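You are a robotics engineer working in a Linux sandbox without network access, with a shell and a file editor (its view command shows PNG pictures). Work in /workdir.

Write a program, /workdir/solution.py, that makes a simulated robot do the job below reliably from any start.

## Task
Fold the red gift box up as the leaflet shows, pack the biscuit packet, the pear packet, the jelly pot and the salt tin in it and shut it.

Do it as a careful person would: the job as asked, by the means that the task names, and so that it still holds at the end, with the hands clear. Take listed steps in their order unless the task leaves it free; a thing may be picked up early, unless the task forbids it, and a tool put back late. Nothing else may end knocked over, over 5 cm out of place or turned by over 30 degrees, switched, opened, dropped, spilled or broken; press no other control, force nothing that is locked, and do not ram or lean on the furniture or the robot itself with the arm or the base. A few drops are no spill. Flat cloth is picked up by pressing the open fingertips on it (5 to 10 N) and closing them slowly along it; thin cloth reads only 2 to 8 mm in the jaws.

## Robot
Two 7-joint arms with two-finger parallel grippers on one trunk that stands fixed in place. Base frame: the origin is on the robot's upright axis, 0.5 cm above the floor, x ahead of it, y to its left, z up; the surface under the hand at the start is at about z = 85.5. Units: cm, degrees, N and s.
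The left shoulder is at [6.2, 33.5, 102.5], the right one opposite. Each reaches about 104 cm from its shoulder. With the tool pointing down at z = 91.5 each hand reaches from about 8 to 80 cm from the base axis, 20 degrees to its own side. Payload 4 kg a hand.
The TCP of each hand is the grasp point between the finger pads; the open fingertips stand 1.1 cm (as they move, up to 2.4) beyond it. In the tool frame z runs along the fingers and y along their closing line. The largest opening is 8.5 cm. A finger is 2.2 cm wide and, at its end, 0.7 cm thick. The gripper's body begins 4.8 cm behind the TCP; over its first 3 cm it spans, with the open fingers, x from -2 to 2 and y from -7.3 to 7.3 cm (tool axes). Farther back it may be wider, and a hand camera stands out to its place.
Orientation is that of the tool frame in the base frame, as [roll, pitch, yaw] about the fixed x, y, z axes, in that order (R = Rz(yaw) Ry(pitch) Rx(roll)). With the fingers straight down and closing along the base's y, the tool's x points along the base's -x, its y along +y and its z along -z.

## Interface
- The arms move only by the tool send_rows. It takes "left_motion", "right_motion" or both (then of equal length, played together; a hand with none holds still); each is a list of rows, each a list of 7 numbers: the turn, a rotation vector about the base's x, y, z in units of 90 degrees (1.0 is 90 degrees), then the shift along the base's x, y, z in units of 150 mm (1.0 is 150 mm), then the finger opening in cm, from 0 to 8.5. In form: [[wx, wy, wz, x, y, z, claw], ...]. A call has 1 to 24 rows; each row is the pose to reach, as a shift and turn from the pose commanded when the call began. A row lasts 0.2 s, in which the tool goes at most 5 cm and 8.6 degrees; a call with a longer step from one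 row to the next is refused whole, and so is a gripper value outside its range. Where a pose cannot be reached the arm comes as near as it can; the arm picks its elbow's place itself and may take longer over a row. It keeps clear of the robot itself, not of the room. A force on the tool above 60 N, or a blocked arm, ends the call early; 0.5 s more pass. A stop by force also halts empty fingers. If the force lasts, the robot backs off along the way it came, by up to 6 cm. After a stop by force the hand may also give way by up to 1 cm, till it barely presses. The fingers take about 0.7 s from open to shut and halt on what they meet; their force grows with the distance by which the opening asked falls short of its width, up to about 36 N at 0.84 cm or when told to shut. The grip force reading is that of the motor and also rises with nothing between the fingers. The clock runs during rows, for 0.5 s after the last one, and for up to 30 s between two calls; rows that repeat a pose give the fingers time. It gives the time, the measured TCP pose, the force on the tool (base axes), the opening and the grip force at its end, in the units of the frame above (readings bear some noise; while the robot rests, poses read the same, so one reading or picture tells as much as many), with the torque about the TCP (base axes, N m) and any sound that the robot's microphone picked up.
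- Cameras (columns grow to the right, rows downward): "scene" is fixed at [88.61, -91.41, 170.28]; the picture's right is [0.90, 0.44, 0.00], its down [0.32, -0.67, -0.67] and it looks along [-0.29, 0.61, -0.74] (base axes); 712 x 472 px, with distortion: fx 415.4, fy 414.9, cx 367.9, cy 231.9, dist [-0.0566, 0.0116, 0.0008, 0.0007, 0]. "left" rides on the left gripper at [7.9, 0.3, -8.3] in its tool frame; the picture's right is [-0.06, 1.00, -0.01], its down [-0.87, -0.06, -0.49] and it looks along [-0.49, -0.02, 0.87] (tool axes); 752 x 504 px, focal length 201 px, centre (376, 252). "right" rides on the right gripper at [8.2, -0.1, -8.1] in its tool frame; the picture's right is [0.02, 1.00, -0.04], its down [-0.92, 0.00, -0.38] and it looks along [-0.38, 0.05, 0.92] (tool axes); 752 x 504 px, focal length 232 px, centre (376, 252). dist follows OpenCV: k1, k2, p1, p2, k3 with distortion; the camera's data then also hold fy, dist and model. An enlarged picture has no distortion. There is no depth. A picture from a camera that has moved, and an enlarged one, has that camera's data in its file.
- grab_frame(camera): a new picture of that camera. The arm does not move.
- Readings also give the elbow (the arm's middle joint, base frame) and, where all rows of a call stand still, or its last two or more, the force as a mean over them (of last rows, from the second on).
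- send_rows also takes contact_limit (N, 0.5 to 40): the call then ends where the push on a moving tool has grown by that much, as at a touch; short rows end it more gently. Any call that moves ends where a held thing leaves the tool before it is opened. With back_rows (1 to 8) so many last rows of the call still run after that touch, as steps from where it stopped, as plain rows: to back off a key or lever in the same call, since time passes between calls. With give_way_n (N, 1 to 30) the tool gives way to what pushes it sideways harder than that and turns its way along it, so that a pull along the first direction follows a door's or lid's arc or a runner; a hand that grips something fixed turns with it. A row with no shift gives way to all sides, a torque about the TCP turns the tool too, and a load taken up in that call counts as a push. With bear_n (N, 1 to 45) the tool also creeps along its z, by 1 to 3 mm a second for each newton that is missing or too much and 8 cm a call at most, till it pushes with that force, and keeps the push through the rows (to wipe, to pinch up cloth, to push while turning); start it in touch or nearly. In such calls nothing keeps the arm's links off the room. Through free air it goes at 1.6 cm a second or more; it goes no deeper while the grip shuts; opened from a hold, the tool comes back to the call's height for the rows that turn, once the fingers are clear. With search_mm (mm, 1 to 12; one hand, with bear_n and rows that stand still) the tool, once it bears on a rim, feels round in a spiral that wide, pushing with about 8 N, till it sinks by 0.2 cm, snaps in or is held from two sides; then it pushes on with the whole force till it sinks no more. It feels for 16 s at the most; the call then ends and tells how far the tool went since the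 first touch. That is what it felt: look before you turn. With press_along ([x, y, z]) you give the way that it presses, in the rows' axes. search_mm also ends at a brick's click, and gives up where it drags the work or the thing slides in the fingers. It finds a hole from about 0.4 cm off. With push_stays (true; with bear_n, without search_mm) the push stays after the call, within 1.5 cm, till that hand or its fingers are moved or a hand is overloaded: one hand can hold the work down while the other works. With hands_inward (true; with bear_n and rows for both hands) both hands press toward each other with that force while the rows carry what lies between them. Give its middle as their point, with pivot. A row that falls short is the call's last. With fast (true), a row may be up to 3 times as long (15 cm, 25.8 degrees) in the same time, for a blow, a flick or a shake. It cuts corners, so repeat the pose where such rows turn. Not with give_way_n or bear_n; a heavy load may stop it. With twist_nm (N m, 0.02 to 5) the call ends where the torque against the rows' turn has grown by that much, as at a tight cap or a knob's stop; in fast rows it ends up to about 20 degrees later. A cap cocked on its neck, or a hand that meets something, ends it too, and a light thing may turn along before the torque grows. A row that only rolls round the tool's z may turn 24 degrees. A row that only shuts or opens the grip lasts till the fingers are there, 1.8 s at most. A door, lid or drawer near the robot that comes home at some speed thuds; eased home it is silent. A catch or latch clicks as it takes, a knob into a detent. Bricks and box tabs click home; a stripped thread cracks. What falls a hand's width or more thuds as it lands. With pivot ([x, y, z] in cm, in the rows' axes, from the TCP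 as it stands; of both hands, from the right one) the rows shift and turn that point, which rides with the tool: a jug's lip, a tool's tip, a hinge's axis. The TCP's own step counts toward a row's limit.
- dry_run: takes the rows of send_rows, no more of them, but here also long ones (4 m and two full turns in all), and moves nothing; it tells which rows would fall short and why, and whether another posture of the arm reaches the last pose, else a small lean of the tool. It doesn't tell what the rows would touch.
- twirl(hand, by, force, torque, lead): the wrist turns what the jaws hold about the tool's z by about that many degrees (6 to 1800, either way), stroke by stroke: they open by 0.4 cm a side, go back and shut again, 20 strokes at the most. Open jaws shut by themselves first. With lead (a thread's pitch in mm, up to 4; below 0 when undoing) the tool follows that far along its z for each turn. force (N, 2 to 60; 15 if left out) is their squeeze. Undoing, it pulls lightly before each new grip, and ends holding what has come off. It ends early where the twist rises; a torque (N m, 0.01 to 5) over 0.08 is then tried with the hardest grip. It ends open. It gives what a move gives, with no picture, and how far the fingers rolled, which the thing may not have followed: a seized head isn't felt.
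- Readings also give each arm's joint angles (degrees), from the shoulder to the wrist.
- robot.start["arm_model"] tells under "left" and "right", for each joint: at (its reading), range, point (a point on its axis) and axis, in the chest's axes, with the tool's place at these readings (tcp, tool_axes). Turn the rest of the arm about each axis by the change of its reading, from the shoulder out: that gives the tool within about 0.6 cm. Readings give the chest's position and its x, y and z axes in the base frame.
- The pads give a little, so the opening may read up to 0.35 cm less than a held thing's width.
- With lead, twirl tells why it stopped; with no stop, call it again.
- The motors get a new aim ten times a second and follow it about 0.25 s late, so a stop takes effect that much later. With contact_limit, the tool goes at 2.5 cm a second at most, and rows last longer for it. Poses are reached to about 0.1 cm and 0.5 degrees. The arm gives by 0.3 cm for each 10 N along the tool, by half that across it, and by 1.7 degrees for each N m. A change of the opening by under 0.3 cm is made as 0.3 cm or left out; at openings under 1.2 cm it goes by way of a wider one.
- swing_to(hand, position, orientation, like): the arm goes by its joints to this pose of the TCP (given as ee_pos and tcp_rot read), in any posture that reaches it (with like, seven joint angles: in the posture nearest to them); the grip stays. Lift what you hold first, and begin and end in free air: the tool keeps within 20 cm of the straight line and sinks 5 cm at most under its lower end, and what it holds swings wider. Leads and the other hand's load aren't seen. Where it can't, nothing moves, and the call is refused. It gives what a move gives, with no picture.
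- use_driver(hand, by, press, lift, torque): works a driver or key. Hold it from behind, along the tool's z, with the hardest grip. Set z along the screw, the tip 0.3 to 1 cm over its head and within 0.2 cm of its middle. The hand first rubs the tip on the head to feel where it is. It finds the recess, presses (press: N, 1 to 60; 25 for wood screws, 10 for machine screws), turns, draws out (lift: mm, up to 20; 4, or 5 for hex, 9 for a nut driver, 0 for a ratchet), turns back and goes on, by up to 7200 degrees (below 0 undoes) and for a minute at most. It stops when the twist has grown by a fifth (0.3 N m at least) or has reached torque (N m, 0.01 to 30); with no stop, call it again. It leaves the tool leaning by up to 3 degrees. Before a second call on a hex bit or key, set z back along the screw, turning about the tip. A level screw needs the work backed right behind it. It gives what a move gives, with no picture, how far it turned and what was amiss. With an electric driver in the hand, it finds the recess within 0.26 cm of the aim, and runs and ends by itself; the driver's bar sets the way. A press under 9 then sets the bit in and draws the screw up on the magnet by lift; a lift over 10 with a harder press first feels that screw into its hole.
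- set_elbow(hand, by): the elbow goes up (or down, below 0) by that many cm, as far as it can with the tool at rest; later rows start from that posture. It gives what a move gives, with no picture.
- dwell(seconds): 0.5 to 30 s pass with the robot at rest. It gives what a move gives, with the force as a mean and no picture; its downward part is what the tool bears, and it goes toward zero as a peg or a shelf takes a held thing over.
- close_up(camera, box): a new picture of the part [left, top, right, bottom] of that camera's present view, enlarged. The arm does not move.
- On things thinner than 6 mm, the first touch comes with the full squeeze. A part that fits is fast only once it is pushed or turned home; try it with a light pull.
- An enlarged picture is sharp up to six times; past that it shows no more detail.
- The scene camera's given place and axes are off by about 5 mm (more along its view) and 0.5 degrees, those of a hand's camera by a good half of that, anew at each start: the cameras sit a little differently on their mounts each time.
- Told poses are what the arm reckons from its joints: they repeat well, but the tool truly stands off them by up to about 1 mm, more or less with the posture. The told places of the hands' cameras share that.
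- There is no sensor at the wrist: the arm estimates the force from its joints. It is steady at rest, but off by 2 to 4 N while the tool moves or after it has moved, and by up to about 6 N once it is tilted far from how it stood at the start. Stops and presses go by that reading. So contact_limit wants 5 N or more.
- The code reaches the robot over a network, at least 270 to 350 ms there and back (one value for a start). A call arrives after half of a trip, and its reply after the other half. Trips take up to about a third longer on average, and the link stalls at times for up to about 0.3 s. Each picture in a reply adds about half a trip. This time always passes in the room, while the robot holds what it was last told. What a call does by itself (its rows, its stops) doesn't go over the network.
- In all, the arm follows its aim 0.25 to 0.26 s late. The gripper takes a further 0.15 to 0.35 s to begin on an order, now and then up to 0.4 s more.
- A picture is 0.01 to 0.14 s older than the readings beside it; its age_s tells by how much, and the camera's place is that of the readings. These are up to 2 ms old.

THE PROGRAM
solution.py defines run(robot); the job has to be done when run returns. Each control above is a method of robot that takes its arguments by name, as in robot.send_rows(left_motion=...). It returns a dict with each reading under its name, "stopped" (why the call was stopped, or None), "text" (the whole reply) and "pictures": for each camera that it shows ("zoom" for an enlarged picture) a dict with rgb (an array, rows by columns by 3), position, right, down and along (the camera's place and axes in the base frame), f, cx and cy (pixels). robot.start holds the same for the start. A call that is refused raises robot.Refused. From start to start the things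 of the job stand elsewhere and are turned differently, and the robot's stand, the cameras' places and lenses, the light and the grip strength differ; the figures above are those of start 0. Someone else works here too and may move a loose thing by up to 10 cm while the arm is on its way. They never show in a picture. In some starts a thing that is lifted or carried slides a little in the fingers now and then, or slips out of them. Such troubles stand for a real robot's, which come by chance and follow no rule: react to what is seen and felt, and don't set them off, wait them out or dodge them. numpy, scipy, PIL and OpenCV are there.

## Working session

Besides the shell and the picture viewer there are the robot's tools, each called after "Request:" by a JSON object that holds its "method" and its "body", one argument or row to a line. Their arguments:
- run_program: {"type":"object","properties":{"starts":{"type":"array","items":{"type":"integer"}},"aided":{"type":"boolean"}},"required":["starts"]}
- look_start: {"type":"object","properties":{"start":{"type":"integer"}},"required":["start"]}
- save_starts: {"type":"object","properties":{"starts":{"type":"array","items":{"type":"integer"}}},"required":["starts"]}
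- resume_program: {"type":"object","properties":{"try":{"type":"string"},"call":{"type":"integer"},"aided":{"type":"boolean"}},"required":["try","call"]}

Start 0 reads:
clock: 0.0
left_ee_pos: [32.35, 19.03, 118.62]
left_tcp_rot: [180.0, -0.2, 179.9]
left_contact_force: [0.0, 0.0, 0.0]
left_wrist_torque: [0.0, 0.0, 0.0]
left_finger_gap: 8.53
left_gripper_force: 0.0
left_joint angles: [22.4, -1.4, -4.9, 82.2, -0.2, 99.4, 152.7]
left_elbow: [5.2, 33.89, 144.51]
right_ee_pos: [36.28, -9.93, 115.63]
right_tcp_rot: [180.0, 0.0, 179.9]
right_contact_force: [0.0, 0.0, 0.0]
right_wrist_torque: [0.0, 0.0, 0.0]
right_finger_gap: 8.53
right_gripper_force: 0.0
right_joint angles: [36.4, 9.2, -0.8, 76.1, 0.1, 94.6, 142.7]
right_elbow: [11.71, -29.38, 144.0]
chest position: [0.0, -0.0, 102.47]
chest axes: [[1.0, -0.0005, 0.0], [0.0005, 1.0, 0.0], [0.0, 0.0, 1.0]]
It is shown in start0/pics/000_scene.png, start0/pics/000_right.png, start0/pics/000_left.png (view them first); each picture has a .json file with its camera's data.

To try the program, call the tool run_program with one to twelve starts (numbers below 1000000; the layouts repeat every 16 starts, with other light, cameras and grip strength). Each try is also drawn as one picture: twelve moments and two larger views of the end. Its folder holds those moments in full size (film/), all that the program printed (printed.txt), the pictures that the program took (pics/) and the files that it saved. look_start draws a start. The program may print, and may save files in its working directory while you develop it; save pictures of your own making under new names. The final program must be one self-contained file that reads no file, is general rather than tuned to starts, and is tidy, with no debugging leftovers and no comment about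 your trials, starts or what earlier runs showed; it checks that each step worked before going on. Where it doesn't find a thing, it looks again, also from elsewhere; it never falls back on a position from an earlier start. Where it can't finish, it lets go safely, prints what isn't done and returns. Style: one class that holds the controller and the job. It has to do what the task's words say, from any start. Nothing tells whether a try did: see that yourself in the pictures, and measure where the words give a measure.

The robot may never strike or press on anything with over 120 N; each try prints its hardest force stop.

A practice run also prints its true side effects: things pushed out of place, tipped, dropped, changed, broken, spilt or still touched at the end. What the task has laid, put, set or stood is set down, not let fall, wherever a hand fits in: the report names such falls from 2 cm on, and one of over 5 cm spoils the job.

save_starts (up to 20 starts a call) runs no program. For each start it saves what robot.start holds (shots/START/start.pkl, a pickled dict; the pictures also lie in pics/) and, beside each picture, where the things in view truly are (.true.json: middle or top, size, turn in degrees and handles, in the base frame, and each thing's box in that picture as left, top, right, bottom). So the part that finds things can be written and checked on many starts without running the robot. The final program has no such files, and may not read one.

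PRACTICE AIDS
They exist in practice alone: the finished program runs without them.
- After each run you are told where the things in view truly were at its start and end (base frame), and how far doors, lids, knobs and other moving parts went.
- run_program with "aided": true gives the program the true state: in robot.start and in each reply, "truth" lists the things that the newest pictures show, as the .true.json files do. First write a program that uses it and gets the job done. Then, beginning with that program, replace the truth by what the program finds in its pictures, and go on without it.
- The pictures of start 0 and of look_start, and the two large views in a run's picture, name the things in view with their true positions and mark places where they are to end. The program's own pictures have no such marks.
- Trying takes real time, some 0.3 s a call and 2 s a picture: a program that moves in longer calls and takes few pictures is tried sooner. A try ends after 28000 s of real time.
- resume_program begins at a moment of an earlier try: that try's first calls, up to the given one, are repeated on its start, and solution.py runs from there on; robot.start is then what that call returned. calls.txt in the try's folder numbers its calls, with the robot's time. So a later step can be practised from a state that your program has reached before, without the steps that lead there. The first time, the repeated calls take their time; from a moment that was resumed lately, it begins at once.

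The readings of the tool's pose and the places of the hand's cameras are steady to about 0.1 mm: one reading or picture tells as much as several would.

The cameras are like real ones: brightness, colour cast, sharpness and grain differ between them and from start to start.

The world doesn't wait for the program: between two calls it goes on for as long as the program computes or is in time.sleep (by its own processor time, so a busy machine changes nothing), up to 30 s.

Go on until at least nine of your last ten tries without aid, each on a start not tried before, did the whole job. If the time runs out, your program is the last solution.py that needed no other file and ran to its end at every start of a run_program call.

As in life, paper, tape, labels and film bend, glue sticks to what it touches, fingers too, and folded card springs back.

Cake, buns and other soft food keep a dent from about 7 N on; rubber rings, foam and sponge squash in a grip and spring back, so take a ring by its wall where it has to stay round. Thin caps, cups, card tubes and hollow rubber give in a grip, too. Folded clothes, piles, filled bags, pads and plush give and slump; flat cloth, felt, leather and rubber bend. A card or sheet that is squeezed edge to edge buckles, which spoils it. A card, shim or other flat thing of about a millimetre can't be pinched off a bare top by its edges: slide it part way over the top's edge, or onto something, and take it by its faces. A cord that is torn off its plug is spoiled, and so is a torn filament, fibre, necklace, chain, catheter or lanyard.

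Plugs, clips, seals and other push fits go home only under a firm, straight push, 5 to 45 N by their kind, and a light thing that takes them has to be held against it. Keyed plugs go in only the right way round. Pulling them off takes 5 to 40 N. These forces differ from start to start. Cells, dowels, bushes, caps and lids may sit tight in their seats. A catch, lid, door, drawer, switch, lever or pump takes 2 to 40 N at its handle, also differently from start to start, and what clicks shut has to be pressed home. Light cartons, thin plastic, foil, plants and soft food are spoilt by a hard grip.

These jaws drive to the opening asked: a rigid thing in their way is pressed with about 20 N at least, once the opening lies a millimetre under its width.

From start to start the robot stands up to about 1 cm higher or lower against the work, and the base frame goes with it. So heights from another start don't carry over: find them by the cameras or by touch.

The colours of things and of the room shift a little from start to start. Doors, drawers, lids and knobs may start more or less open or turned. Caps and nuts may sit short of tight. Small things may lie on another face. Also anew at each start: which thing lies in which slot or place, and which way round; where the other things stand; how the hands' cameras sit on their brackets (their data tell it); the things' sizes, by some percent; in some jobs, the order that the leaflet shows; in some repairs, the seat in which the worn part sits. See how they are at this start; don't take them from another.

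```bash
cd /workdir; ls -laR . | head -50; cat start0/pics/*.json; nproc; free -g
```

```text
.:
total 16
drwxr-xr-x  4 agent agent 4096 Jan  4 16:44 .
drwxr-xr-x 22 root  root  4096 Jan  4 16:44 ..
drwxr-xr-x  2 agent agent 4096 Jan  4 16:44 pics
drwxr-xr-x  3 agent agent 4096 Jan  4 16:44 start0

./pics:
total 8
drwxr-xr-x 2 agent agent 4096 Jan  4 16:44 .
drwxr-xr-x 4 agent agent 4096 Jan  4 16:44 ..

./start0:
total 12
drwxr-xr-x 3 agent agent 4096 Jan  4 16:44 .
drwxr-xr-x 4 agent agent 4096 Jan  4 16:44 ..
drwxr-xr-x 2 agent agent 4096 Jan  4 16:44 pics

./start0/pics:
total 1636
drwxr-xr-x 2 agent agent   4096 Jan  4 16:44 .
drwxr-xr-x 3 agent agent   4096 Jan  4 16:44 ..
-rw-r--r-- 1 agent agent    195 Jan  1  1970 000_left.json
-rw-r--r-- 1 agent agent 548056 Jan  1  1970 000_left.png
-rw-r--r-- 1 agent agent    196 Jan  1  1970 000_right.json
-rw-r--r-- 1 agent agent 530988 Jan  1  1970 000_right.png
-rw-r--r-- 1 agent agent    273 Jan  1  1970 000_scene.json
-rw-r--r-- 1 agent agent 573199 Jan  1  1970 000_scene.png
{"position": [24.54, 19.26, 126.93], "right": [0.062, 0.998, 0.0076], "down": [0.8723, -0.0578, 0.4855], "along": [0.4849, -0.0235, -0.8743], "f": 201.4, "cx": 376.0, "cy": 252.0, "age_s": 0.115}{"position": [28.1, -10.13, 123.54], "right": [-0.0194, 0.9988, 0.0433], "down": [0.9245, 0.0013, 0.3811], "along": [0.3807, 0.0474, -0.9235], "f": 231.8, "cx": 376.0, "cy": 252.0, "age_s": 0.098}{"position": [88.61, -91.41, 170.28], "right": [0.9001, 0.4356, 0.0], "down": [0.3225, -0.6664, -0.6722], "along": [-0.2928, 0.6051, -0.7404], "f": 415.4, "cx": 367.9, "cy": 231.9, "fy": 414.9, "dist": [-0.0566, 0.0116, 0.0008, 0.0007, 0], "model": "radial", "age_s": 0.09}2
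               total        used        free      shared  buff/cache   available
Mem:               3           0           3           0           0           3
Swap:              0           0           0
```

View /workdir/start0/pics/000_scene.png

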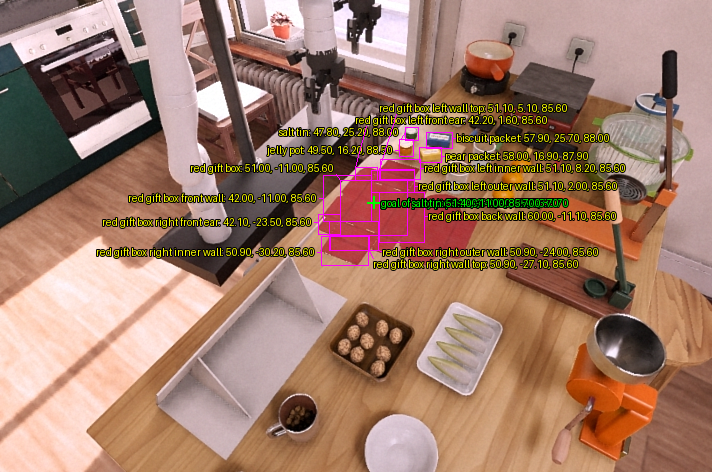

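View /workdir/start0/pics/000_right.png

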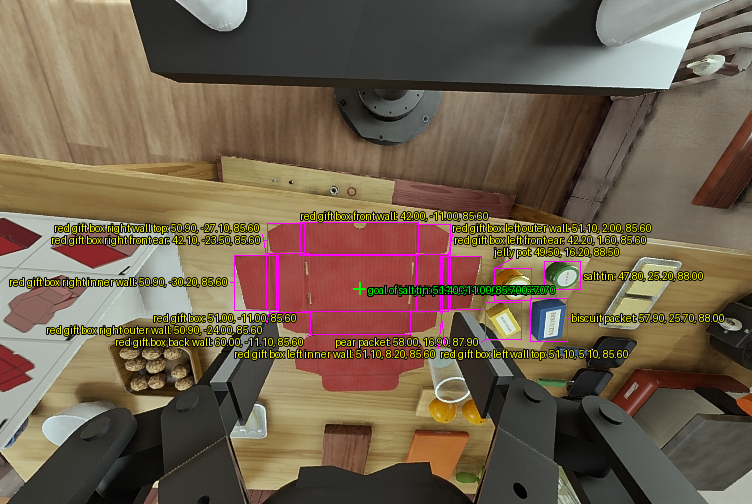

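View /workdir/start0/pics/000_left.png

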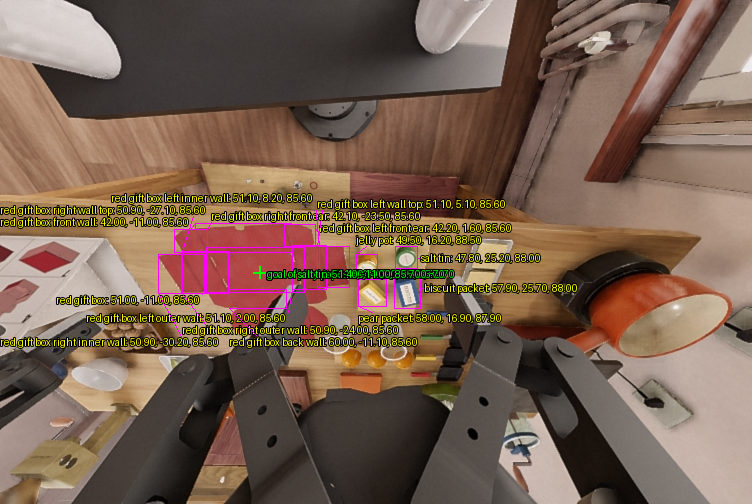

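Request:
{"method": "save_starts", "body": {
  "starts": [0,1,2,3,4,5,6,7,8,9,10,11,12,13,14,15]
}}

```text
shots/0: start.pkl, pics/000_scene.true.json, pics/000_right.true.json, pics/000_left.true.json
shots/1: start.pkl, pics/000_scene.true.json, pics/000_right.true.json, pics/000_left.true.json
shots/2: start.pkl, pics/000_scene.true.json, pics/000_right.true.json, pics/000_left.true.json
shots/3: start.pkl, pics/000_scene.true.json, pics/000_right.true.json, pics/000_left.true.json
shots/4: start.pkl, pics/000_scene.true.json, pics/000_right.true.json, pics/000_left.true.json
shots/5: start.pkl, pics/000_scene.true.json, pics/000_right.true.json, pics/000_left.true.json
shots/6: start.pkl, pics/000_scene.true.json, pics/000_right.true.json, pics/000_left.true.json
shots/7: start.pkl, pics/000_scene.true.json, pics/000_right.true.json, pics/000_left.true.json
shots/8: start.pkl, pics/000_scene.true.json, pics/000_right.true.json, pics/000_left.true.json
shots/9: start.pkl, pics/000_scene.true.json, pics/000_right.true.json, pics/000_left.true.json
shots/10: start.pkl, pics/000_scene.true.json, pics/000_right.true.json, pics/000_left.true.json
shots/11: start.pkl, pics/000_scene.true.json, pics/000_right.true.json, pics/000_left.true.json
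shots/12: start.pkl, pics/000_scene.true.json, pics/000_right.true.json, pics/000_left.true.json
shots/13: start.pkl, pics/000_scene.true.json, pics/000_right.true.json, pics/000_left.true.json
shots/14: start.pkl, pics/000_scene.true.json, pics/000_right.true.json, pics/000_left.true.json
shots/15: start.pkl, pics/000_scene.true.json, pics/000_right.true.json, pics/000_left.true.json
```

```bash
cd /workdir; ls -R shots/0; cat shots/0/pics/000_scene.true.json; echo; cat shots/0/pics/000_right.true.json; python3 -c "
import pickle
d=pickle.load(open('shots/0/start.pkl','rb'))
for k,v in d.items():
    if k!='pictures': print(k,v)
    else:
        for c,p in v.items(): print(c,{a:b for a,b in p.items() if a!='rgb'})
"; python3 -V; pip list 2>/dev/null
```

```text
shots/0:
pics
start.pkl

shots/0/pics:
000_left.json
000_left.png
000_left.true.json
000_right.json
000_right.png
000_right.true.json
000_scene.json
000_scene.png
000_scene.true.json
{"time_s": 0.0, "things": [{"name": "red gift box", "centre": [51.0, -11.0, 85.6], "size": [20.1, 12.2, 0.2], "yaw": -90.0, "tilt": 0, "foot_top_z": [85.5, 85.7], "box": [340, 180, 407, 235]}, {"name": "biscuit packet", "centre": [57.9, 25.7, 88.0], "size": [7.9, 4.8, 2.5], "yaw": 13.0, "tilt": 0, "foot_top_z": [86.8, 89.3], "box": [426, 132, 452, 148]}, {"name": "red gift box inside", "top": [51.4, -11.0, 85.7], "size": [16.2, 9.6], "yaw": -90.0}, {"name": "pear packet", "centre": [58.0, 16.9, 87.9], "size": [6.5, 3.7, 2.3], "yaw": 37.0, "tilt": 0, "foot_top_z": [86.8, 89.0], "box": [419, 147, 441, 162]}, {"name": "jelly pot", "centre": [49.5, 16.2, 88.5], "size": [4.8, 4.8, 3.4], "yaw": 45.0, "tilt": 0, "foot_top_z": [86.8, 90.2], "box": [399, 139, 413, 156]}, {"name": "salt tin", "centre": [47.8, 25.2, 88.0], "size": [4.5, 4.5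, 2.5], "yaw": 12.0, "tilt": 0, "foot_top_z": [86.8, 89.3], "box": [405, 127, 418, 140]}, {"name": "red gift box front wall", "centre": [42.0, -11.0, 85.6], "moves": "turns", "axis": [0.0, 1.0, 0.0], "pivot": [44.9, -11.0, 85.6], "now": 0.0, "shut_open": [90.0, 0.0], "box": [323, 175, 371, 221]}, {"name": "red gift box left front ear", "centre": [42.2, 1.6, 85.6], "handles": [[42.6, 3.8, 85.6]], "moves": "turns", "axis": [1.0, 0.0, 0.0], "pivot": [42.0, -1.1, 85.6], "now": -0.0, "shut_open": [90.0, 0.0], "box": [355, 167, 377, 180]}, {"name": "red gift box right front ear", "centre": [42.1, -23.5, 85.6], "handles": [[42.5, -25.7, 85.6]], "moves": "turns", "axis": [-1.0, 0.0, 0.0], "pivot": [41.9, -20.8, 85.6], "now": -0.0, "shut_open": [90.0, 0.0], "box": [318, 214, 340, 234]}, {"name": "red gift box left outer wall", "centre": [51.1, 2.0, 85.6], "moves": "turns", "axis": [1.0, 0.0, 0.0], "pivot": [51.0, -0.9, 85.6], "now": 0.0, "shut_open": [90.0, 0.0], "box": [371, 170, 414, 192]}, {"name": "red gift box right outer wall", "centre": [50.9, -24.0, 85.6], "moves": "turns", "axis": [-1.0, 0.0, 0.0], "pivot": [50.9, -21.1, 85.6], "now": 0.0, "shut_open": [90.0, 0.0], "box": [329, 221, 378, 250]}, {"name": "red gift box left wall top", "centre": [51.1, 5.1, 85.6], "moves": "turns", "axis": [1.0, 0.0, 0.0], "pivot": [51.1, 4.9, 85.6], "now": 0.0, "shut_open": [90.0, 0.0], "box": [379, 169, 414, 180]}, {"name": "red gift box right wall top", "centre": [50.9, -27.1, 85.6], "moves": "turns", "axis": [-1.0, 0.0, 0.0], "pivot": [50.9, -26.9, 85.6], "now": 0.0, "shut_open": [90.0, 0.0], "box": [330, 235, 369, 250]}, {"name": "red gift box left inner wall", "centre": [51.1, 8.2, 85.6], "handles": [[51.1, 10.3, 85.6]], "moves": "turns", "axis": [1.0, 0.0, 0.0], "pivot": [51.1, 5.3,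 85.6], "now": 0.0, "shut_open": [90.0, 0.0], "box": [380, 159, 420, 179]}, {"name": "red gift box back wall", "centre": [60.0, -11.1, 85.6], "moves": "turns", "axis": [0.0, -1.0, 0.0], "pivot": [57.1, -11.0, 85.6], "now": -0.0, "shut_open": [90.0, 0.0], "box": [379, 192, 424, 242]}, {"name": "red gift box right inner wall", "centre": [50.9, -30.2, 85.6], "handles": [[50.9, -32.3, 85.6]], "moves": "turns", "axis": [-1.0, 0.0, 0.0], "pivot": [50.9, -27.4, 85.6], "now": 0.0, "shut_open": [90.0, 0.0], "box": [321, 236, 368, 265]}]}
{"time_s": 0.0, "things": [{"name": "red gift box", "centre": [51.0, -11.0, 85.6], "size": [20.1, 12.2, 0.2], "yaw": -90.0, "tilt": 0, "foot_top_z": [85.5, 85.7], "box": [303, 254, 416, 311]}, {"name": "biscuit packet", "centre": [57.9, 25.7, 88.0], "size": [7.9, 4.8, 2.5], "yaw": 13.0, "tilt": 0, "foot_top_z": [86.8, 89.3], "box": [530, 298, 567, 341]}, {"name": "red gift box inside", "top": [51.4, -11.0, 85.7], "size": [16.2, 9.6], "yaw": -90.0}, {"name": "pear packet", "centre": [58.0, 16.9, 87.9], "size": [6.5, 3.7, 2.3], "yaw": 37.0, "tilt": 0, "foot_top_z": [86.8, 89.0], "box": [485, 302, 521, 339]}, {"name": "jelly pot", "centre": [49.5, 16.2, 88.5], "size": [4.8, 4.8, 3.4], "yaw": 45.0, "tilt": 0, "foot_top_z": [86.8, 90.2], "box": [494, 268, 531, 300]}, {"name": "salt tin", "centre": [47.8, 25.2, 88.0], "size": [4.5, 4.5, 2.5], "yaw": 12.0, "tilt": 0, "foot_top_z": [86.8, 89.3], "box": [544, 261, 580, 289]}, {"name": "red gift box front wall", "centre": [42.0, -11.0, 85.6], "moves": "turns", "axis": [0.0, 1.0, 0.0], "pivot": [44.9, -11.0, 85.6], "now": 0.0, "shut_open": [90.0, 0.0], "box": [300, 222, 418, 255]}, {"name": "red gift box left front ear", "centre": [42.2, 1.6, 85.6], "handles": [[42.6, 3.8, 85.6]], "moves": "turns", "axis":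 [1.0, 0.0, 0.0], "pivot": [42.0, -1.1, 85.6], "now": -0.0, "shut_open": [90.0, 0.0], "box": [415, 224, 450, 254]}, {"name": "red gift box right front ear", "centre": [42.1, -23.5, 85.6], "handles": [[42.5, -25.7, 85.6]], "moves": "turns", "axis": [-1.0, 0.0, 0.0], "pivot": [41.9, -20.8, 85.6], "now": -0.0, "shut_open": [90.0, 0.0], "box": [267, 223, 304, 253]}, {"name": "red gift box left outer wall", "centre": [51.1, 2.0, 85.6], "moves": "turns", "axis": [1.0, 0.0, 0.0], "pivot": [51.0, -0.9, 85.6], "now": 0.0, "shut_open": [90.0, 0.0], "box": [411, 254, 448, 311]}, {"name": "red gift box right outer wall", "centre": [50.9, -24.0, 85.6], "moves": "turns", "axis": [-1.0, 0.0, 0.0], "pivot": [50.9, -21.1, 85.6], "now": 0.0, "shut_open": [90.0, 0.0], "box": [269, 253, 309, 312]}, {"name": "red gift box left wall top", "centre": [51.1, 5.1, 85.6], "moves": "turns", "axis": [1.0, 0.0, 0.0], "pivot": [51.1, 4.9, 85.6], "now": 0.0, "shut_open": [90.0, 0.0], "box": [440, 256, 450, 309]}, {"name": "red gift box right wall top", "centre": [50.9, -27.1, 85.6], "moves": "turns", "axis": [-1.0, 0.0, 0.0], "pivot": [50.9, -26.9, 85.6], "now": 0.0, "shut_open": [90.0, 0.0], "box": [266, 255, 278, 310]}, {"name": "red gift box left inner wall", "centre": [51.1, 8.2, 85.6], "handles": [[51.1, 10.3, 85.6]], "moves": "turns", "axis": [1.0, 0.0, 0.0], "pivot": [51.1, 5.3, 85.6], "now": 0.0, "shut_open": [90.0, 0.0], "box": [442, 256, 481, 309]}, {"name": "red gift box back wall", "centre": [60.0, -11.1, 85.6], "moves": "turns", "axis": [0.0, -1.0, 0.0], "pivot": [57.1, -11.0, 85.6], "now": -0.0, "shut_open": [90.0, 0.0], "box": [310, 311, 410, 334]}, {"name": "red gift box right inner wall", "centre": [50.9, -30.2, 85.6], "handles": [[50.9, -32.3, 85.6]], "moves": "turns", "axis": [-1.0,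 0.0, 0.0], "pivot": [50.9, -27.4, 85.6], "now": 0.0, "shut_open": [90.0, 0.0], "box": [234, 255, 276, 310]}]}stopped None
text clock: 0.0
left_ee_pos: [32.35, 19.03, 118.62]
left_tcp_rot: [180.0, -0.2, 179.9]
left_contact_force: [0.0, 0.0, 0.0]
left_wrist_torque: [0.0, 0.0, 0.0]
left_finger_gap: 8.53
left_gripper_force: 0.0
left_joint angles: [22.4, -1.4, -4.9, 82.2, -0.2, 99.4, 152.7]
left_elbow: [5.2, 33.89, 144.51]
right_ee_pos: [36.28, -9.93, 115.63]
right_tcp_rot: [180.0, 0.0, 179.9]
right_contact_force: [0.0, 0.0, 0.0]
right_wrist_torque: [0.0, 0.0, 0.0]
right_finger_gap: 8.53
right_gripper_force: 0.0
right_joint angles: [36.4, 9.2, -0.8, 76.1, 0.1, 94.6, 142.7]
right_elbow: [11.71, -29.38, 144.0]
chest position: [0.0, -0.0, 102.47]
chest axes: [[1.0, -0.0005, 0.0], [0.0005, 1.0, 0.0], [0.0, 0.0, 1.0]]
clock 0.0
left_ee_pos [32.35, 19.03, 118.62]
left_tcp_rot [180.0, -0.2, 179.9]
left_contact_force [0.0, 0.0, 0.0]
left_wrist_torque [0.0, 0.0, 0.0]
left_finger_gap 8.53
left_gripper_force 0.0
left_joint angles [22.4, -1.4, -4.9, 82.2, -0.2, 99.4, 152.7]
left_elbow [5.2, 33.89, 144.51]
right_ee_pos [36.28, -9.93, 115.63]
right_tcp_rot [180.0, 0.0, 179.9]
right_contact_force [0.0, 0.0, 0.0]
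right_wrist_torque [0.0, 0.0, 0.0]
right_finger_gap 8.53
right_gripper_force 0.0
right_joint angles [36.4, 9.2, -0.8, 76.1, 0.1, 94.6, 142.7]
right_elbow [11.71, -29.38, 144.0]
chest position [0.0, -0.0, 102.47]
chest axes [[1.0, -0.0005, 0.0], [0.0005, 1.0, 0.0], [0.0, 0.0, 1.0]]
scene {'position': array([ 88.61, -91.41, 170.28]), 'right': array([0.9001, 0.4356, 0.    ]), 'down': array([ 0.3225, -0.6664, -0.6722]), 'along': array([-0.2928,  0.6051, -0.7404]), 'f': 415.4, 'cx': 367.9, 'cy': 231.9, 'fy': 414.9, 'dist': array([-0.0566,  0.0116,  0.0008,  0.0007,  0.    ]), 'model': 'radial', 'age_s': 0.09}
right {'position': array([ 28.1 , -10.13, 123.54]), 'right': array([-0.0194,  0.9988,  0.0433]), 'down': array([0.9245, 0.0013, 0.3811]), 'along': array([ 0.3807,  0.0474, -0.9235]), 'f': 231.8, 'cx': 376.0, 'cy': 252.0, 'age_s': 0.098}
left {'position': array([ 24.54,  19.26, 126.93]), 'right': array([0.062 , 0.998 , 0.0076]), 'down': array([ 0.8723, -0.0578,  0.4855]), 'along': array([ 0.4849, -0.0235, -0.8743]), 'f': 201.4, 'cx': 376.0, 'cy': 252.0, 'age_s': 0.115}
arm_model {'left': {'at': [22.43, -1.41, -4.95, 82.21, -0.19, 99.36, 152.69], 'range': [[-175.0, 175.0], [-126.0, 126.0], [-175.0, 175.0], [2.0, 145.0], [-175.0, 175.0], [-117.0, 117.0], [-175.0, 175.0]], 'point': [[6.0, 33.0, -12.84], [6.21, 33.5, 0.0], [5.97, 34.28, 21.03], [5.2, 33.92, 42.06], [23.17, 23.88, 45.39], [32.45, 19.05, 47.08], [32.39, 19.04, 30.34]], 'axis': [[0.0, 0.0, -1.0], [0.3816, 0.9243, 0.0], [-0.0227, 0.0094, 0.9997], [0.4599, 0.888, 0.0021], [0.8764, -0.4543, 0.1597], [0.4604, 0.8877, -0.0012], [-0.0032, 0.0003, -1.0]], 'slides': [False, False, False, False, False, False, False], 'tcp': [32.34, 19.05, 16.13], 'tool_axes': [[-1.0, 0.0017, 0.0032], [0.0017, 1.0, 0.0003], [-0.0032, 0.0003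, -1.0]]}, 'right': {'at': [36.44, 9.25, -0.83, 76.09, 0.14, 94.62, 142.69], 'range': [[-175.0, 175.0], [-126.0, 126.0], [-175.0, 175.0], [2.0, 145.0], [-175.0, 175.0], [-117.0, 117.0], [-175.0, 175.0]], 'point': [[6.0, -33.0, -12.84], [6.32, -33.43, 0.0], [9.42, -31.94, 20.76], [11.75, -29.42, 41.53], [27.9, -16.34, 43.23], [36.3, -9.93, 44.09], [36.3, -9.91, 27.34]], 'axis': [[0.0, 0.0, 1.0], [-0.594, 0.8045, 0.0], [-0.1293, -0.0955, -0.987], [-0.6055, 0.7959, 0.0023], [-0.7933, -0.6033, -0.0812], [-0.6053, 0.796, -0.0001], [-0.0006, -0.0003, 1.0]], 'slides': [False, False, False, False, False, False, False], 'tcp': [36.3, -9.91, 13.14], 'tool_axes': [[-1.0, 0.001, -0.0006], [0.001, 1.0, 0.0003], [0.0006, 0.0003, -1.0]]}}
Python 3.13.15
```

```bash
cd /workdir; cat > summ.py <<'E'
import json,glob,sys,pickle
for s in range(16):
    T={}
    for c in ['scene','right','left']:
        for t in json.load(open(f'shots/{s}/pics/000_{c}.true.json'))['things']: T[t['name']]=t
    d=pickle.load(open(f'shots/{s}/start.pkl','rb'))
    print('==',s,d['left_ee_pos'],d['right_ee_pos'],d['left_tcp_rot'],d['right_tcp_rot'],d['pictures']['scene']['position'],[d['pictures'][c]['f'] for c in d['pictures']])
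    for n,t in T.items():
        if 'moves' not in t: print('  ',n,t.get('centre',t.get('top')),t['size'],t['yaw'],t.get('foot_top_z'))
    print('   ',[(n[13:],t['pivot']) for n,t in T.items() if 'moves' in t])
E
python3 summ.py; python3 -c "
from PIL import Image
for c in ['scene','right']:
  for k in range(4):
    W=Image.new('RGB',(1504,1008))
    for i in range(4):
        W.paste(Image.open(f'shots/{k*4+i}/pics/000_{c}.png'),(i%2*752,i//2*504))
    W.save(f'pics/m_{c}{k}.png')
"
```

```text
== 0 [32.35, 19.03, 118.62] [36.28, -9.93, 115.63] [180.0, -0.2, 179.9] [180.0, 0.0, 179.9] [ 88.61 -91.41 170.28] [415.4, 231.8, 201.4]
   red gift box [51.0, -11.0, 85.6] [20.1, 12.2, 0.2] -90.0 [85.5, 85.7]
   biscuit packet [57.9, 25.7, 88.0] [7.9, 4.8, 2.5] 13.0 [86.8, 89.3]
   red gift box inside [51.4, -11.0, 85.7] [16.2, 9.6] -90.0 None
   pear packet [58.0, 16.9, 87.9] [6.5, 3.7, 2.3] 37.0 [86.8, 89.0]
   jelly pot [49.5, 16.2, 88.5] [4.8, 4.8, 3.4] 45.0 [86.8, 90.2]
   salt tin [47.8, 25.2, 88.0] [4.5, 4.5, 2.5] 12.0 [86.8, 89.3]
    [('front wall', [44.9, -11.0, 85.6]), ('left front ear', [42.0, -1.1, 85.6]), ('right front ear', [41.9, -20.8, 85.6]), ('left outer wall', [51.0, -0.9, 85.6]), ('right outer wall', [50.9, -21.1, 85.6]), ('left wall top', [51.1, 4.9, 85.6]), ('right wall top', [50.9, -26.9, 85.6]), ('left inner wall', [51.1, 5.3, 85.6]), ('back wall', [57.1, -11.0, 85.6]), ('right inner wall', [50.9, -27.4, 85.6])]
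== 1 [41.57, 19.72, 111.66] [35.62, -12.08, 119.09] [-179.8, 0.0, -179.9] [-180.0, 0.0, -180.0] [ 108.73 -116.17  123.34] [596.7, 221.8, 236.8]
   red gift box [44.8, -17.8, 85.6] [20.1, 12.2, 0.2] -115.0 [85.5, 85.7]
   biscuit packet [51.8, 12.4, 88.1] [7.4, 4.4, 2.7] -133.0 [86.7, 89.5]
   red gift box inside [45.2, -18.0, 85.7] [16.2, 9.6] -115.0 None
   pear packet [52.6, 23.0, 88.0] [7.1, 4.0, 2.6] 176.0 [86.7, 89.3]
   jelly pot [42.5, 24.2, 88.3] [4.3, 4.3, 3.1] 106.0 [86.7, 89.9]
   salt tin [41.9, 13.4, 88.1] [4.6, 4.6, 2.6] 12.0 [86.7, 89.4]
   serving board [49.1, 17.2, 86.1] [17.4, 22.1, 1.2] -99.0 [85.5, 86.7]
   juice glass [65.5, 6.4, 89.9] [6.7, 6.7, 8.7] 45.0 [85.5, 94.2]Traceback (most recent call last):
  File "/workdir/summ.py", line 9, in <module>
    if 'moves' not in t: print('  ',n,t.get('centre',t.get('top')),t['size'],t['yaw'],t.get('foot_top_z'))
                                                                   ~^^^^^^^^
KeyError: 'size'
```

View /workdir/pics/m_right0.png

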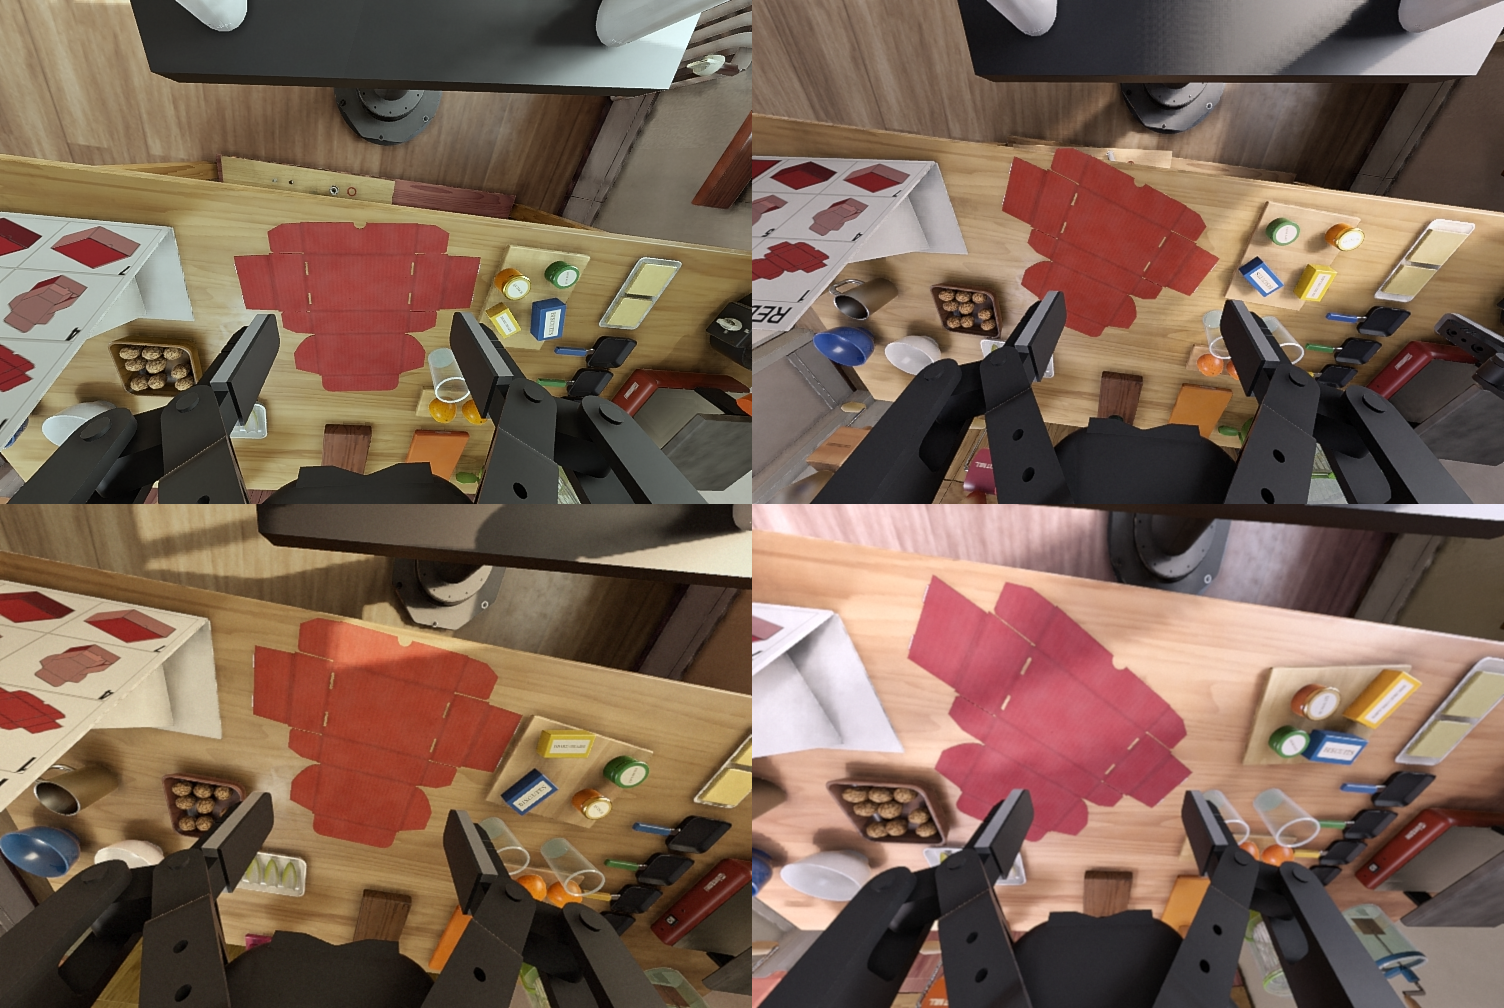

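View /workdir/pics/m_scene0.png

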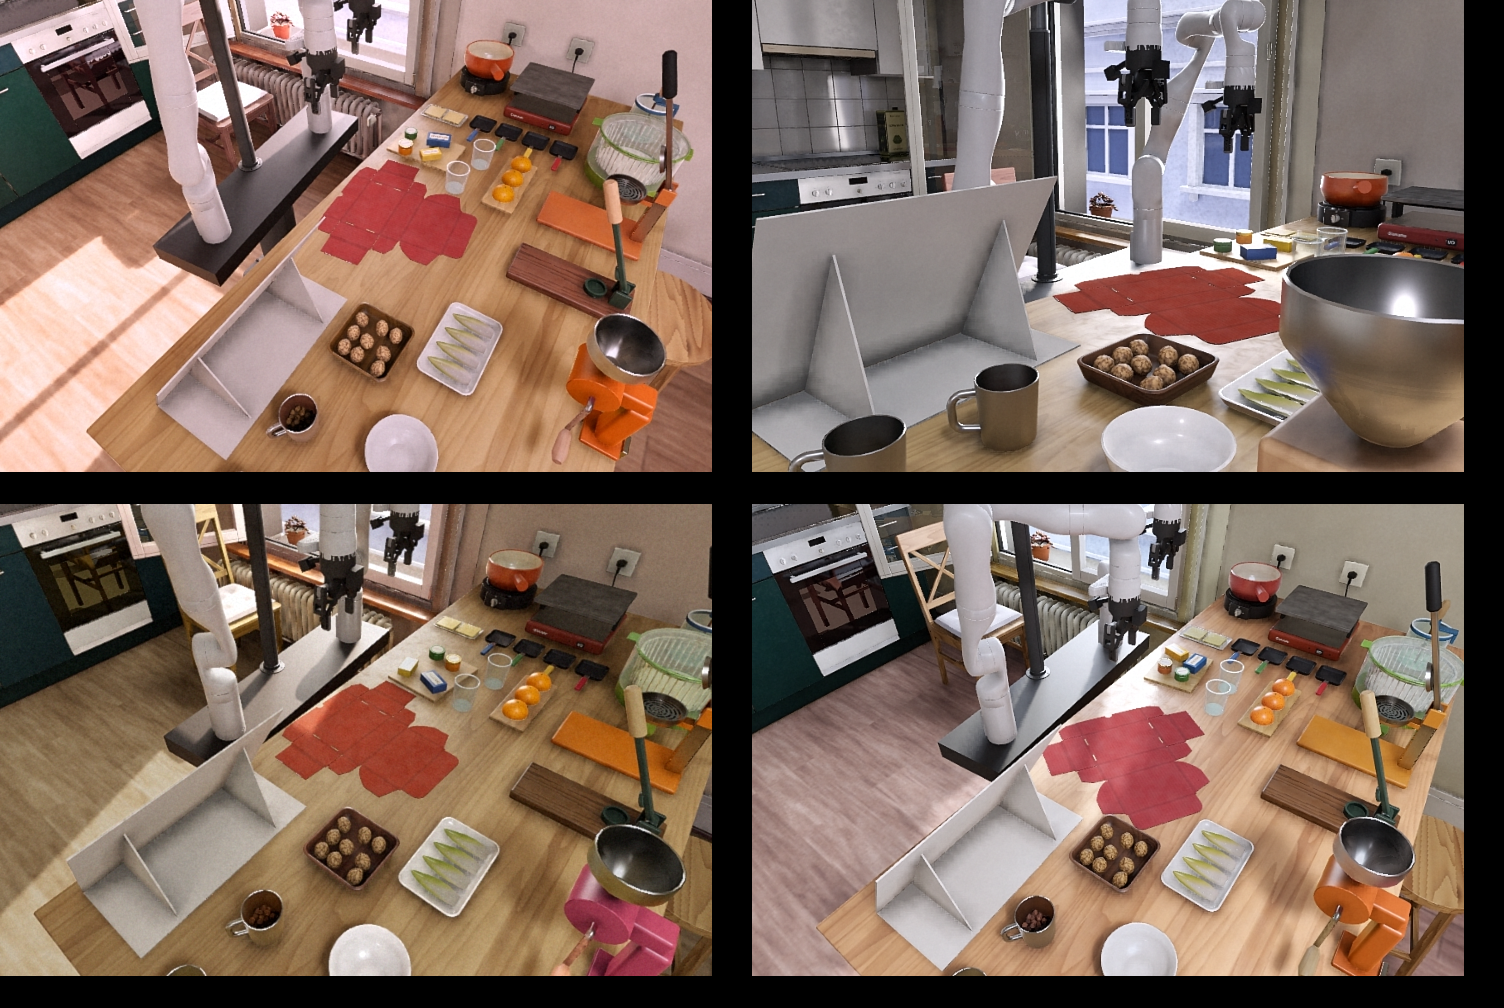

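```bash
cd /workdir; cat > summ.py <<'E'
import json,glob,sys,pickle
names=set()
for s in range(16):
    T={}
    for c in ['scene','right','left']:
        for t in json.load(open(f'shots/{s}/pics/000_{c}.true.json'))['things']: T[t['name']]=t
    d=pickle.load(open(f'shots/{s}/start.pkl','rb'))
    print('==',s,d['left_ee_pos'],d['right_ee_pos'],[d['pictures'][c]['f'] for c in d['pictures']])
    for n in ['red gift box','biscuit packet','pear packet','jelly pot','salt tin','serving board']:
        t=T.get(n)
        if t: print('  ',n[:5],*t.get('centre',t.get('top')),'|',*t['size'],t['yaw'],t['tilt'] or '',end=';')
    print()
    for n,t in T.items():
        if n not in names and s>0: print('   NEW',{k:v for k,v in t.items() if k!='box'})
        names.add(n)
E
python3 summ.py
```

```text
== 0 [32.35, 19.03, 118.62] [36.28, -9.93, 115.63] [415.4, 231.8, 201.4]
   red g 51.0 -11.0 85.6 | 20.1 12.2 0.2 -90.0 ;   biscu 57.9 25.7 88.0 | 7.9 4.8 2.5 13.0 ;   pear  58.0 16.9 87.9 | 6.5 3.7 2.3 37.0 ;   jelly 49.5 16.2 88.5 | 4.8 4.8 3.4 45.0 ;   salt  47.8 25.2 88.0 | 4.5 4.5 2.5 12.0 ;
== 1 [41.57, 19.72, 111.66] [35.62, -12.08, 119.09] [596.7, 221.8, 236.8]
   red g 44.8 -17.8 85.6 | 20.1 12.2 0.2 -115.0 ;   biscu 51.8 12.4 88.1 | 7.4 4.4 2.7 -133.0 ;   pear  52.6 23.0 88.0 | 7.1 4.0 2.6 176.0 ;   jelly 42.5 24.2 88.3 | 4.3 4.3 3.1 106.0 ;   salt  41.9 13.4 88.1 | 4.6 4.6 2.6 12.0 ;   servi 49.1 17.2 86.1 | 17.4 22.1 1.2 -99.0 ;
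   NEW {'name': 'serving board', 'centre': [49.1, 17.2, 86.1], 'size': [17.4, 22.1, 1.2], 'yaw': -99.0, 'tilt': 0, 'foot_top_z': [85.5, 86.7]}
   NEW {'name': 'juice glass', 'centre': [65.5, 6.4, 89.9], 'size': [6.7, 6.7, 8.7], 'yaw': 45.0, 'tilt': 0, 'foot_top_z': [85.5, 94.2]}
   NEW {'name': 'raclette cheese slice', 'centre': [52.3, 42.4, 86.3], 'corners': [[49.4, 45.9, 86.3], [48.7, 39.5, 86.3], [55.1, 38.9, 86.3], [55.8, 45.3, 86.3]], 'top_z': 86.7}
   NEW {'name': 'cheese plate', 'centre': [48.5, 42.8, 85.9], 'size': [7.9, 17.9, 0.8], 'yaw': 84.0, 'tilt': 0, 'foot_top_z': [85.5, 86.3]}
== 2 [35.22, 13.2, 115.68] [39.58, -23.32, 118.07] [457.6, 240.4, 216.9]
   red g 42.5 -22.0 86.6 | 20.1 12.2 0.2 -99.0 ;   biscu 53.6 4.9 88.9 | 7.6 4.6 2.5 146.0 ;   pear  44.0 7.4 88.9 | 6.9 3.9 2.4 95.0 ;   jelly 54.5 16.2 89.4 | 4.6 4.6 3.4 53.0 ;   salt  47.8 19.2 89.1 | 5.0 5.0 2.8 7.0 ;   servi 50.8 11.2 87.1 | 17.4 22.5 1.2 169.0 ;
   NEW {'name': 'red gift box right back ear', 'centre': [49.3, -35.7, 86.6], 'handles': [[48.6, -37.8, 86.6]], 'moves': 'turns', 'axis': [-0.99, 0.16, 0.0], 'pivot': [49.9, -33.1, 86.6], 'now': 0.0, 'shut_open': [90.0, 0.0]}
== 3 [35.12, 13.4, 116.18] [41.44, -19.95, 109.29] [460.5, 214.2, 236.5]
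   red g 46.1 -26.4 85.3 | 20.1 12.2 0.2 -127.0 ;   biscu 48.1 15.7 87.7 | 7.6 4.6 2.7 84.0 ;   pear  40.2 18.8 87.7 | 7.3 4.2 2.5 -20.0 ;   jelly 40.8 8.8 88.0 | 4.7 4.7 3.1 2.0 ;   salt  47.2 7.8 87.7 | 4.8 4.8 2.6 45.0 ;
   NEW {'name': 'red gift box left back ear', 'centre': [60.7, -21.7, 85.3], 'handles': [[61.7, -19.7, 85.3]], 'moves': 'turns', 'axis': [0.8, -0.6, 0.0], 'pivot': [59.2, -24.0, 85.3], 'now': 0.0, 'shut_open': [90.0, 0.0]}
== 4 [44.54, 11.52, 106.59] [39.23, -23.86, 114.68] [601.2, 201.3, 208.6]
   red g 57.2 -29.8 85.4 | 20.1 12.2 0.2 -92.0 ;   biscu 62.2 14.5 87.9 | 7.4 4.4 2.7 -105.0 ;   pear  57.5 5.9 87.7 | 6.6 3.8 2.5 65.0 ;   jelly 52.7 18.9 88.1 | 4.4 4.4 3.3 28.0 ;   salt  52.2 7.4 87.7 | 4.7 4.7 2.5 -125.0 ;   servi 57.0 11.2 85.9 | 17.4 21.5 1.2 -102.0 ;
== 5 [34.65, 14.61, 117.53] [34.84, -14.25, 118.4] [628.8, 230.3, 194.6]
   red g 49.8 -20.2 86.3 | 20.1 12.2 0.2 -71.0 ;   biscu 54.8 17.4 88.6 | 7.4 4.4 2.5 27.0 ;   pear  52.3 8.9 88.5 | 6.8 3.9 2.3 43.0 ;   jelly 43.6 6.4 88.8 | 4.7 4.7 3.0 179.0 ;   salt  41.1 15.6 88.7 | 4.8 4.8 2.8 34.0 ;   servi 50.2 12.5 86.7 | 15.8 22.5 1.2 -83.0 ;
== 6 [40.49, 36.26, 118.65] [44.79, -10.17, 107.92] [622.6, 198.3, 210.5]
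   red g 48.4 -7.6 86.8 | 20.1 12.2 0.2 -86.0 ;   biscu 56.4 29.6 89.2 | 7.8 4.7 2.7 -145.0 ;   pear  54.5 21.5 89.0 | 6.8 3.9 2.3 -22.0 ;   jelly 42.8 23.0 89.5 | 4.2 4.2 3.2 180.0 ;   salt  45.7 29.6 89.3 | 4.7 4.7 2.8 117.0 ;
== 7 [41.6, 35.08, 114.86] [36.38, -9.58, 118.55] [436.1, 201.4, 200.8]
   red g 52.4 -7.1 86.3 | 20.1 12.2 0.2 -86.0 ;   biscu 54.4 29.0 88.6 | 8.0 4.8 2.4 -18.0 ;   pear  57.4 21.7 88.6 | 7.1 4.0 2.3 163.0 ;   jelly 45.0 28.7 88.9 | 4.3 4.3 3.0 -169.0 ;   salt  46.9 21.4 88.7 | 5.2 5.2 2.5 -116.0 ;   servi 51.1 24.2 86.8 | 15.7 21.0 1.2 -77.0 ;
   NEW {'name': 'raclette pan', 'centre': [59.2, 45.5, 87.3], 'size': [8.4, 18.1, 2.2], 'yaw': 3.0, 'tilt': 0, 'foot_top_z': [86.2, 88.4], 'handles': [[59.5, 40.0, 87.8]]}
== 8 [43.08, 16.01, 111.19] [41.05, -20.75, 109.83] [579.2, 239.2, 199.1]
   red g 48.5 -25.3 86.4 | 20.1 12.2 0.2 -78.0 ;   biscu 52.4 16.2 88.9 | 7.0 4.2 2.7 -85.0 ;   pear  47.9 9.3 88.6 | 6.9 3.9 2.3 -4.0 ;   jelly 39.1 12.5 89.1 | 4.3 4.3 3.1 19.0 ;   salt  42.2 20.6 88.8 | 4.9 4.9 2.6 -7.0 ;   servi 48.0 14.4 86.9 | 16.6 22.6 1.2 -116.0 ;
== 9 [33.64, 16.88, 118.31] [41.56, -19.82, 115.66] [641.4, 210.4, 221.1]
   red g 52.1 -17.2 85.9 | 20.1 12.2 0.2 -95.0 ;   biscu 54.0 11.8 88.3 | 7.1 4.2 2.6 -38.0 ;   pear  62.5 14.0 88.2 | 6.8 3.9 2.4 -149.0 ;   jelly 60.0 21.8 88.7 | 4.5 4.5 3.3 1.0 ;   salt  51.2 24.5 88.2 | 4.9 4.9 2.4 -26.0 ;
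== 10 [42.93, 16.56, 113.44] [35.87, -11.27, 115.07] [496.3, 201.2, 220.0]
   red g 49.6 -19.5 86.0 | 20.1 12.2 0.2 -122.0 ;   biscu 55.8 22.8 88.3 | 7.3 4.4 2.4 -122.0 ;   pear  52.1 14.1 88.3 | 6.5 3.7 2.5 145.0 ;   jelly 46.6 22.7 88.7 | 4.4 4.4 3.3 173.0 ;   salt  44.6 16.8 88.4 | 4.7 4.7 2.7 17.0 ;   servi 49.5 19.5 86.5 | 17.2 21.9 1.2 -101.0 ;
== 11 [36.15, 10.15, 118.67] [39.19, -24.12, 112.02] [553.9, 230.0, 214.2]
   red g 48.5 -30.5 86.4 | 20.1 12.2 0.2 -67.0 ;   biscu 47.3 15.3 89.0 | 7.3 4.4 2.8 -75.0 ;   pear  49.0 7.6 88.8 | 7.3 4.2 2.5 12.0 ;   jelly 37.2 15.0 89.2 | 4.6 4.6 3.3 94.0 ;   salt  37.3 3.6 88.9 | 4.9 4.9 2.6 -84.0 ;   servi 42.5 11.2 87.0 | 17.1 21.7 1.2 -79.0 ;
== 12 [40.6, 21.56, 111.1] [42.44, -17.83, 113.03] [500.4, 211.7, 235.6]
   red g 46.3 -19.7 86.2 | 20.1 12.2 0.2 -86.0 ;   biscu 40.4 19.9 88.7 | 7.0 4.2 2.8 139.0 ;   pear  40.0 10.1 88.4 | 7.4 4.2 2.3 7.0 ;   jelly 48.8 9.9 89.0 | 4.2 4.2 3.4 89.0 ;   salt  49.5 17.2 88.7 | 4.5 4.5 2.8 173.0 ;   servi 44.6 14.1 86.7 | 17.4 21.8 1.2 82.0 ;
== 13 [35.75, 11.78, 114.77] [39.56, -23.45, 112.57] [450.2, 198.6, 226.0]
   red g 52.7 -26.4 85.4 | 20.1 12.2 0.2 -99.0 ;   biscu 61.4 11.3 87.8 | 8.1 4.9 2.5 -118.0 ;   pear  63.5 2.0 87.7 | 7.0 4.0 2.3 163.0 ;   jelly 54.2 9.9 88.2 | 4.2 4.2 3.3 -23.0 ;   salt  55.0 4.0 87.9 | 4.9 4.9 2.7 -147.0 ;
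== 14 [44.86, 10.08, 107.85] [45.88, -29.06, 110.04] [419.7, 197.0, 209.4]
   red g 54.8 -33.6 86.7 | 20.1 12.2 0.2 -114.0 ;   biscu 51.1 11.8 89.0 | 7.5 4.5 2.4 42.0 ;   pear  57.1 8.6 89.1 | 7.5 4.3 2.6 -123.0 ;   jelly 53.1 -0.1 89.5 | 4.8 4.8 3.3 -129.0 ;   salt  45.0 1.3 89.2 | 5.2 5.2 2.7 -50.0 ;   servi 51.9 4.6 87.2 | 15.9 21.8 1.2 -20.0 ;
== 15 [37.34, 26.85, 120.32] [36.85, -7.42, 113.04] [635.1, 243.2, 229.5]
   red g 57.9 -8.7 86.6 | 20.1 12.2 0.2 -84.0 ;   biscu 63.3 31.3 89.0 | 7.2 4.3 2.6 -157.0 ;   pear  60.6 23.4 88.9 | 6.6 3.8 2.4 138.0 ;   jelly 51.2 27.3 89.4 | 4.6 4.6 3.3 54.0 ;   salt  53.5 35.8 89.1 | 4.8 4.8 2.8 -86.0 ;   servi 57.1 28.8 87.1 | 17.4 20.8 1.2 -103.0 ;
```

```bash
cd /workdir; python3 -c "
from PIL import Image
W=Image.new('RGB',(1880,1260*3//4))
for i in range(12):
    W.paste(Image.open(f'shots/{4+i}/pics/000_right.png').resize((470,315),Image.LANCZOS),(i%4*470,i//4*315))
W.save(f'pics/m.png')
"
```

```text
(no output)
```

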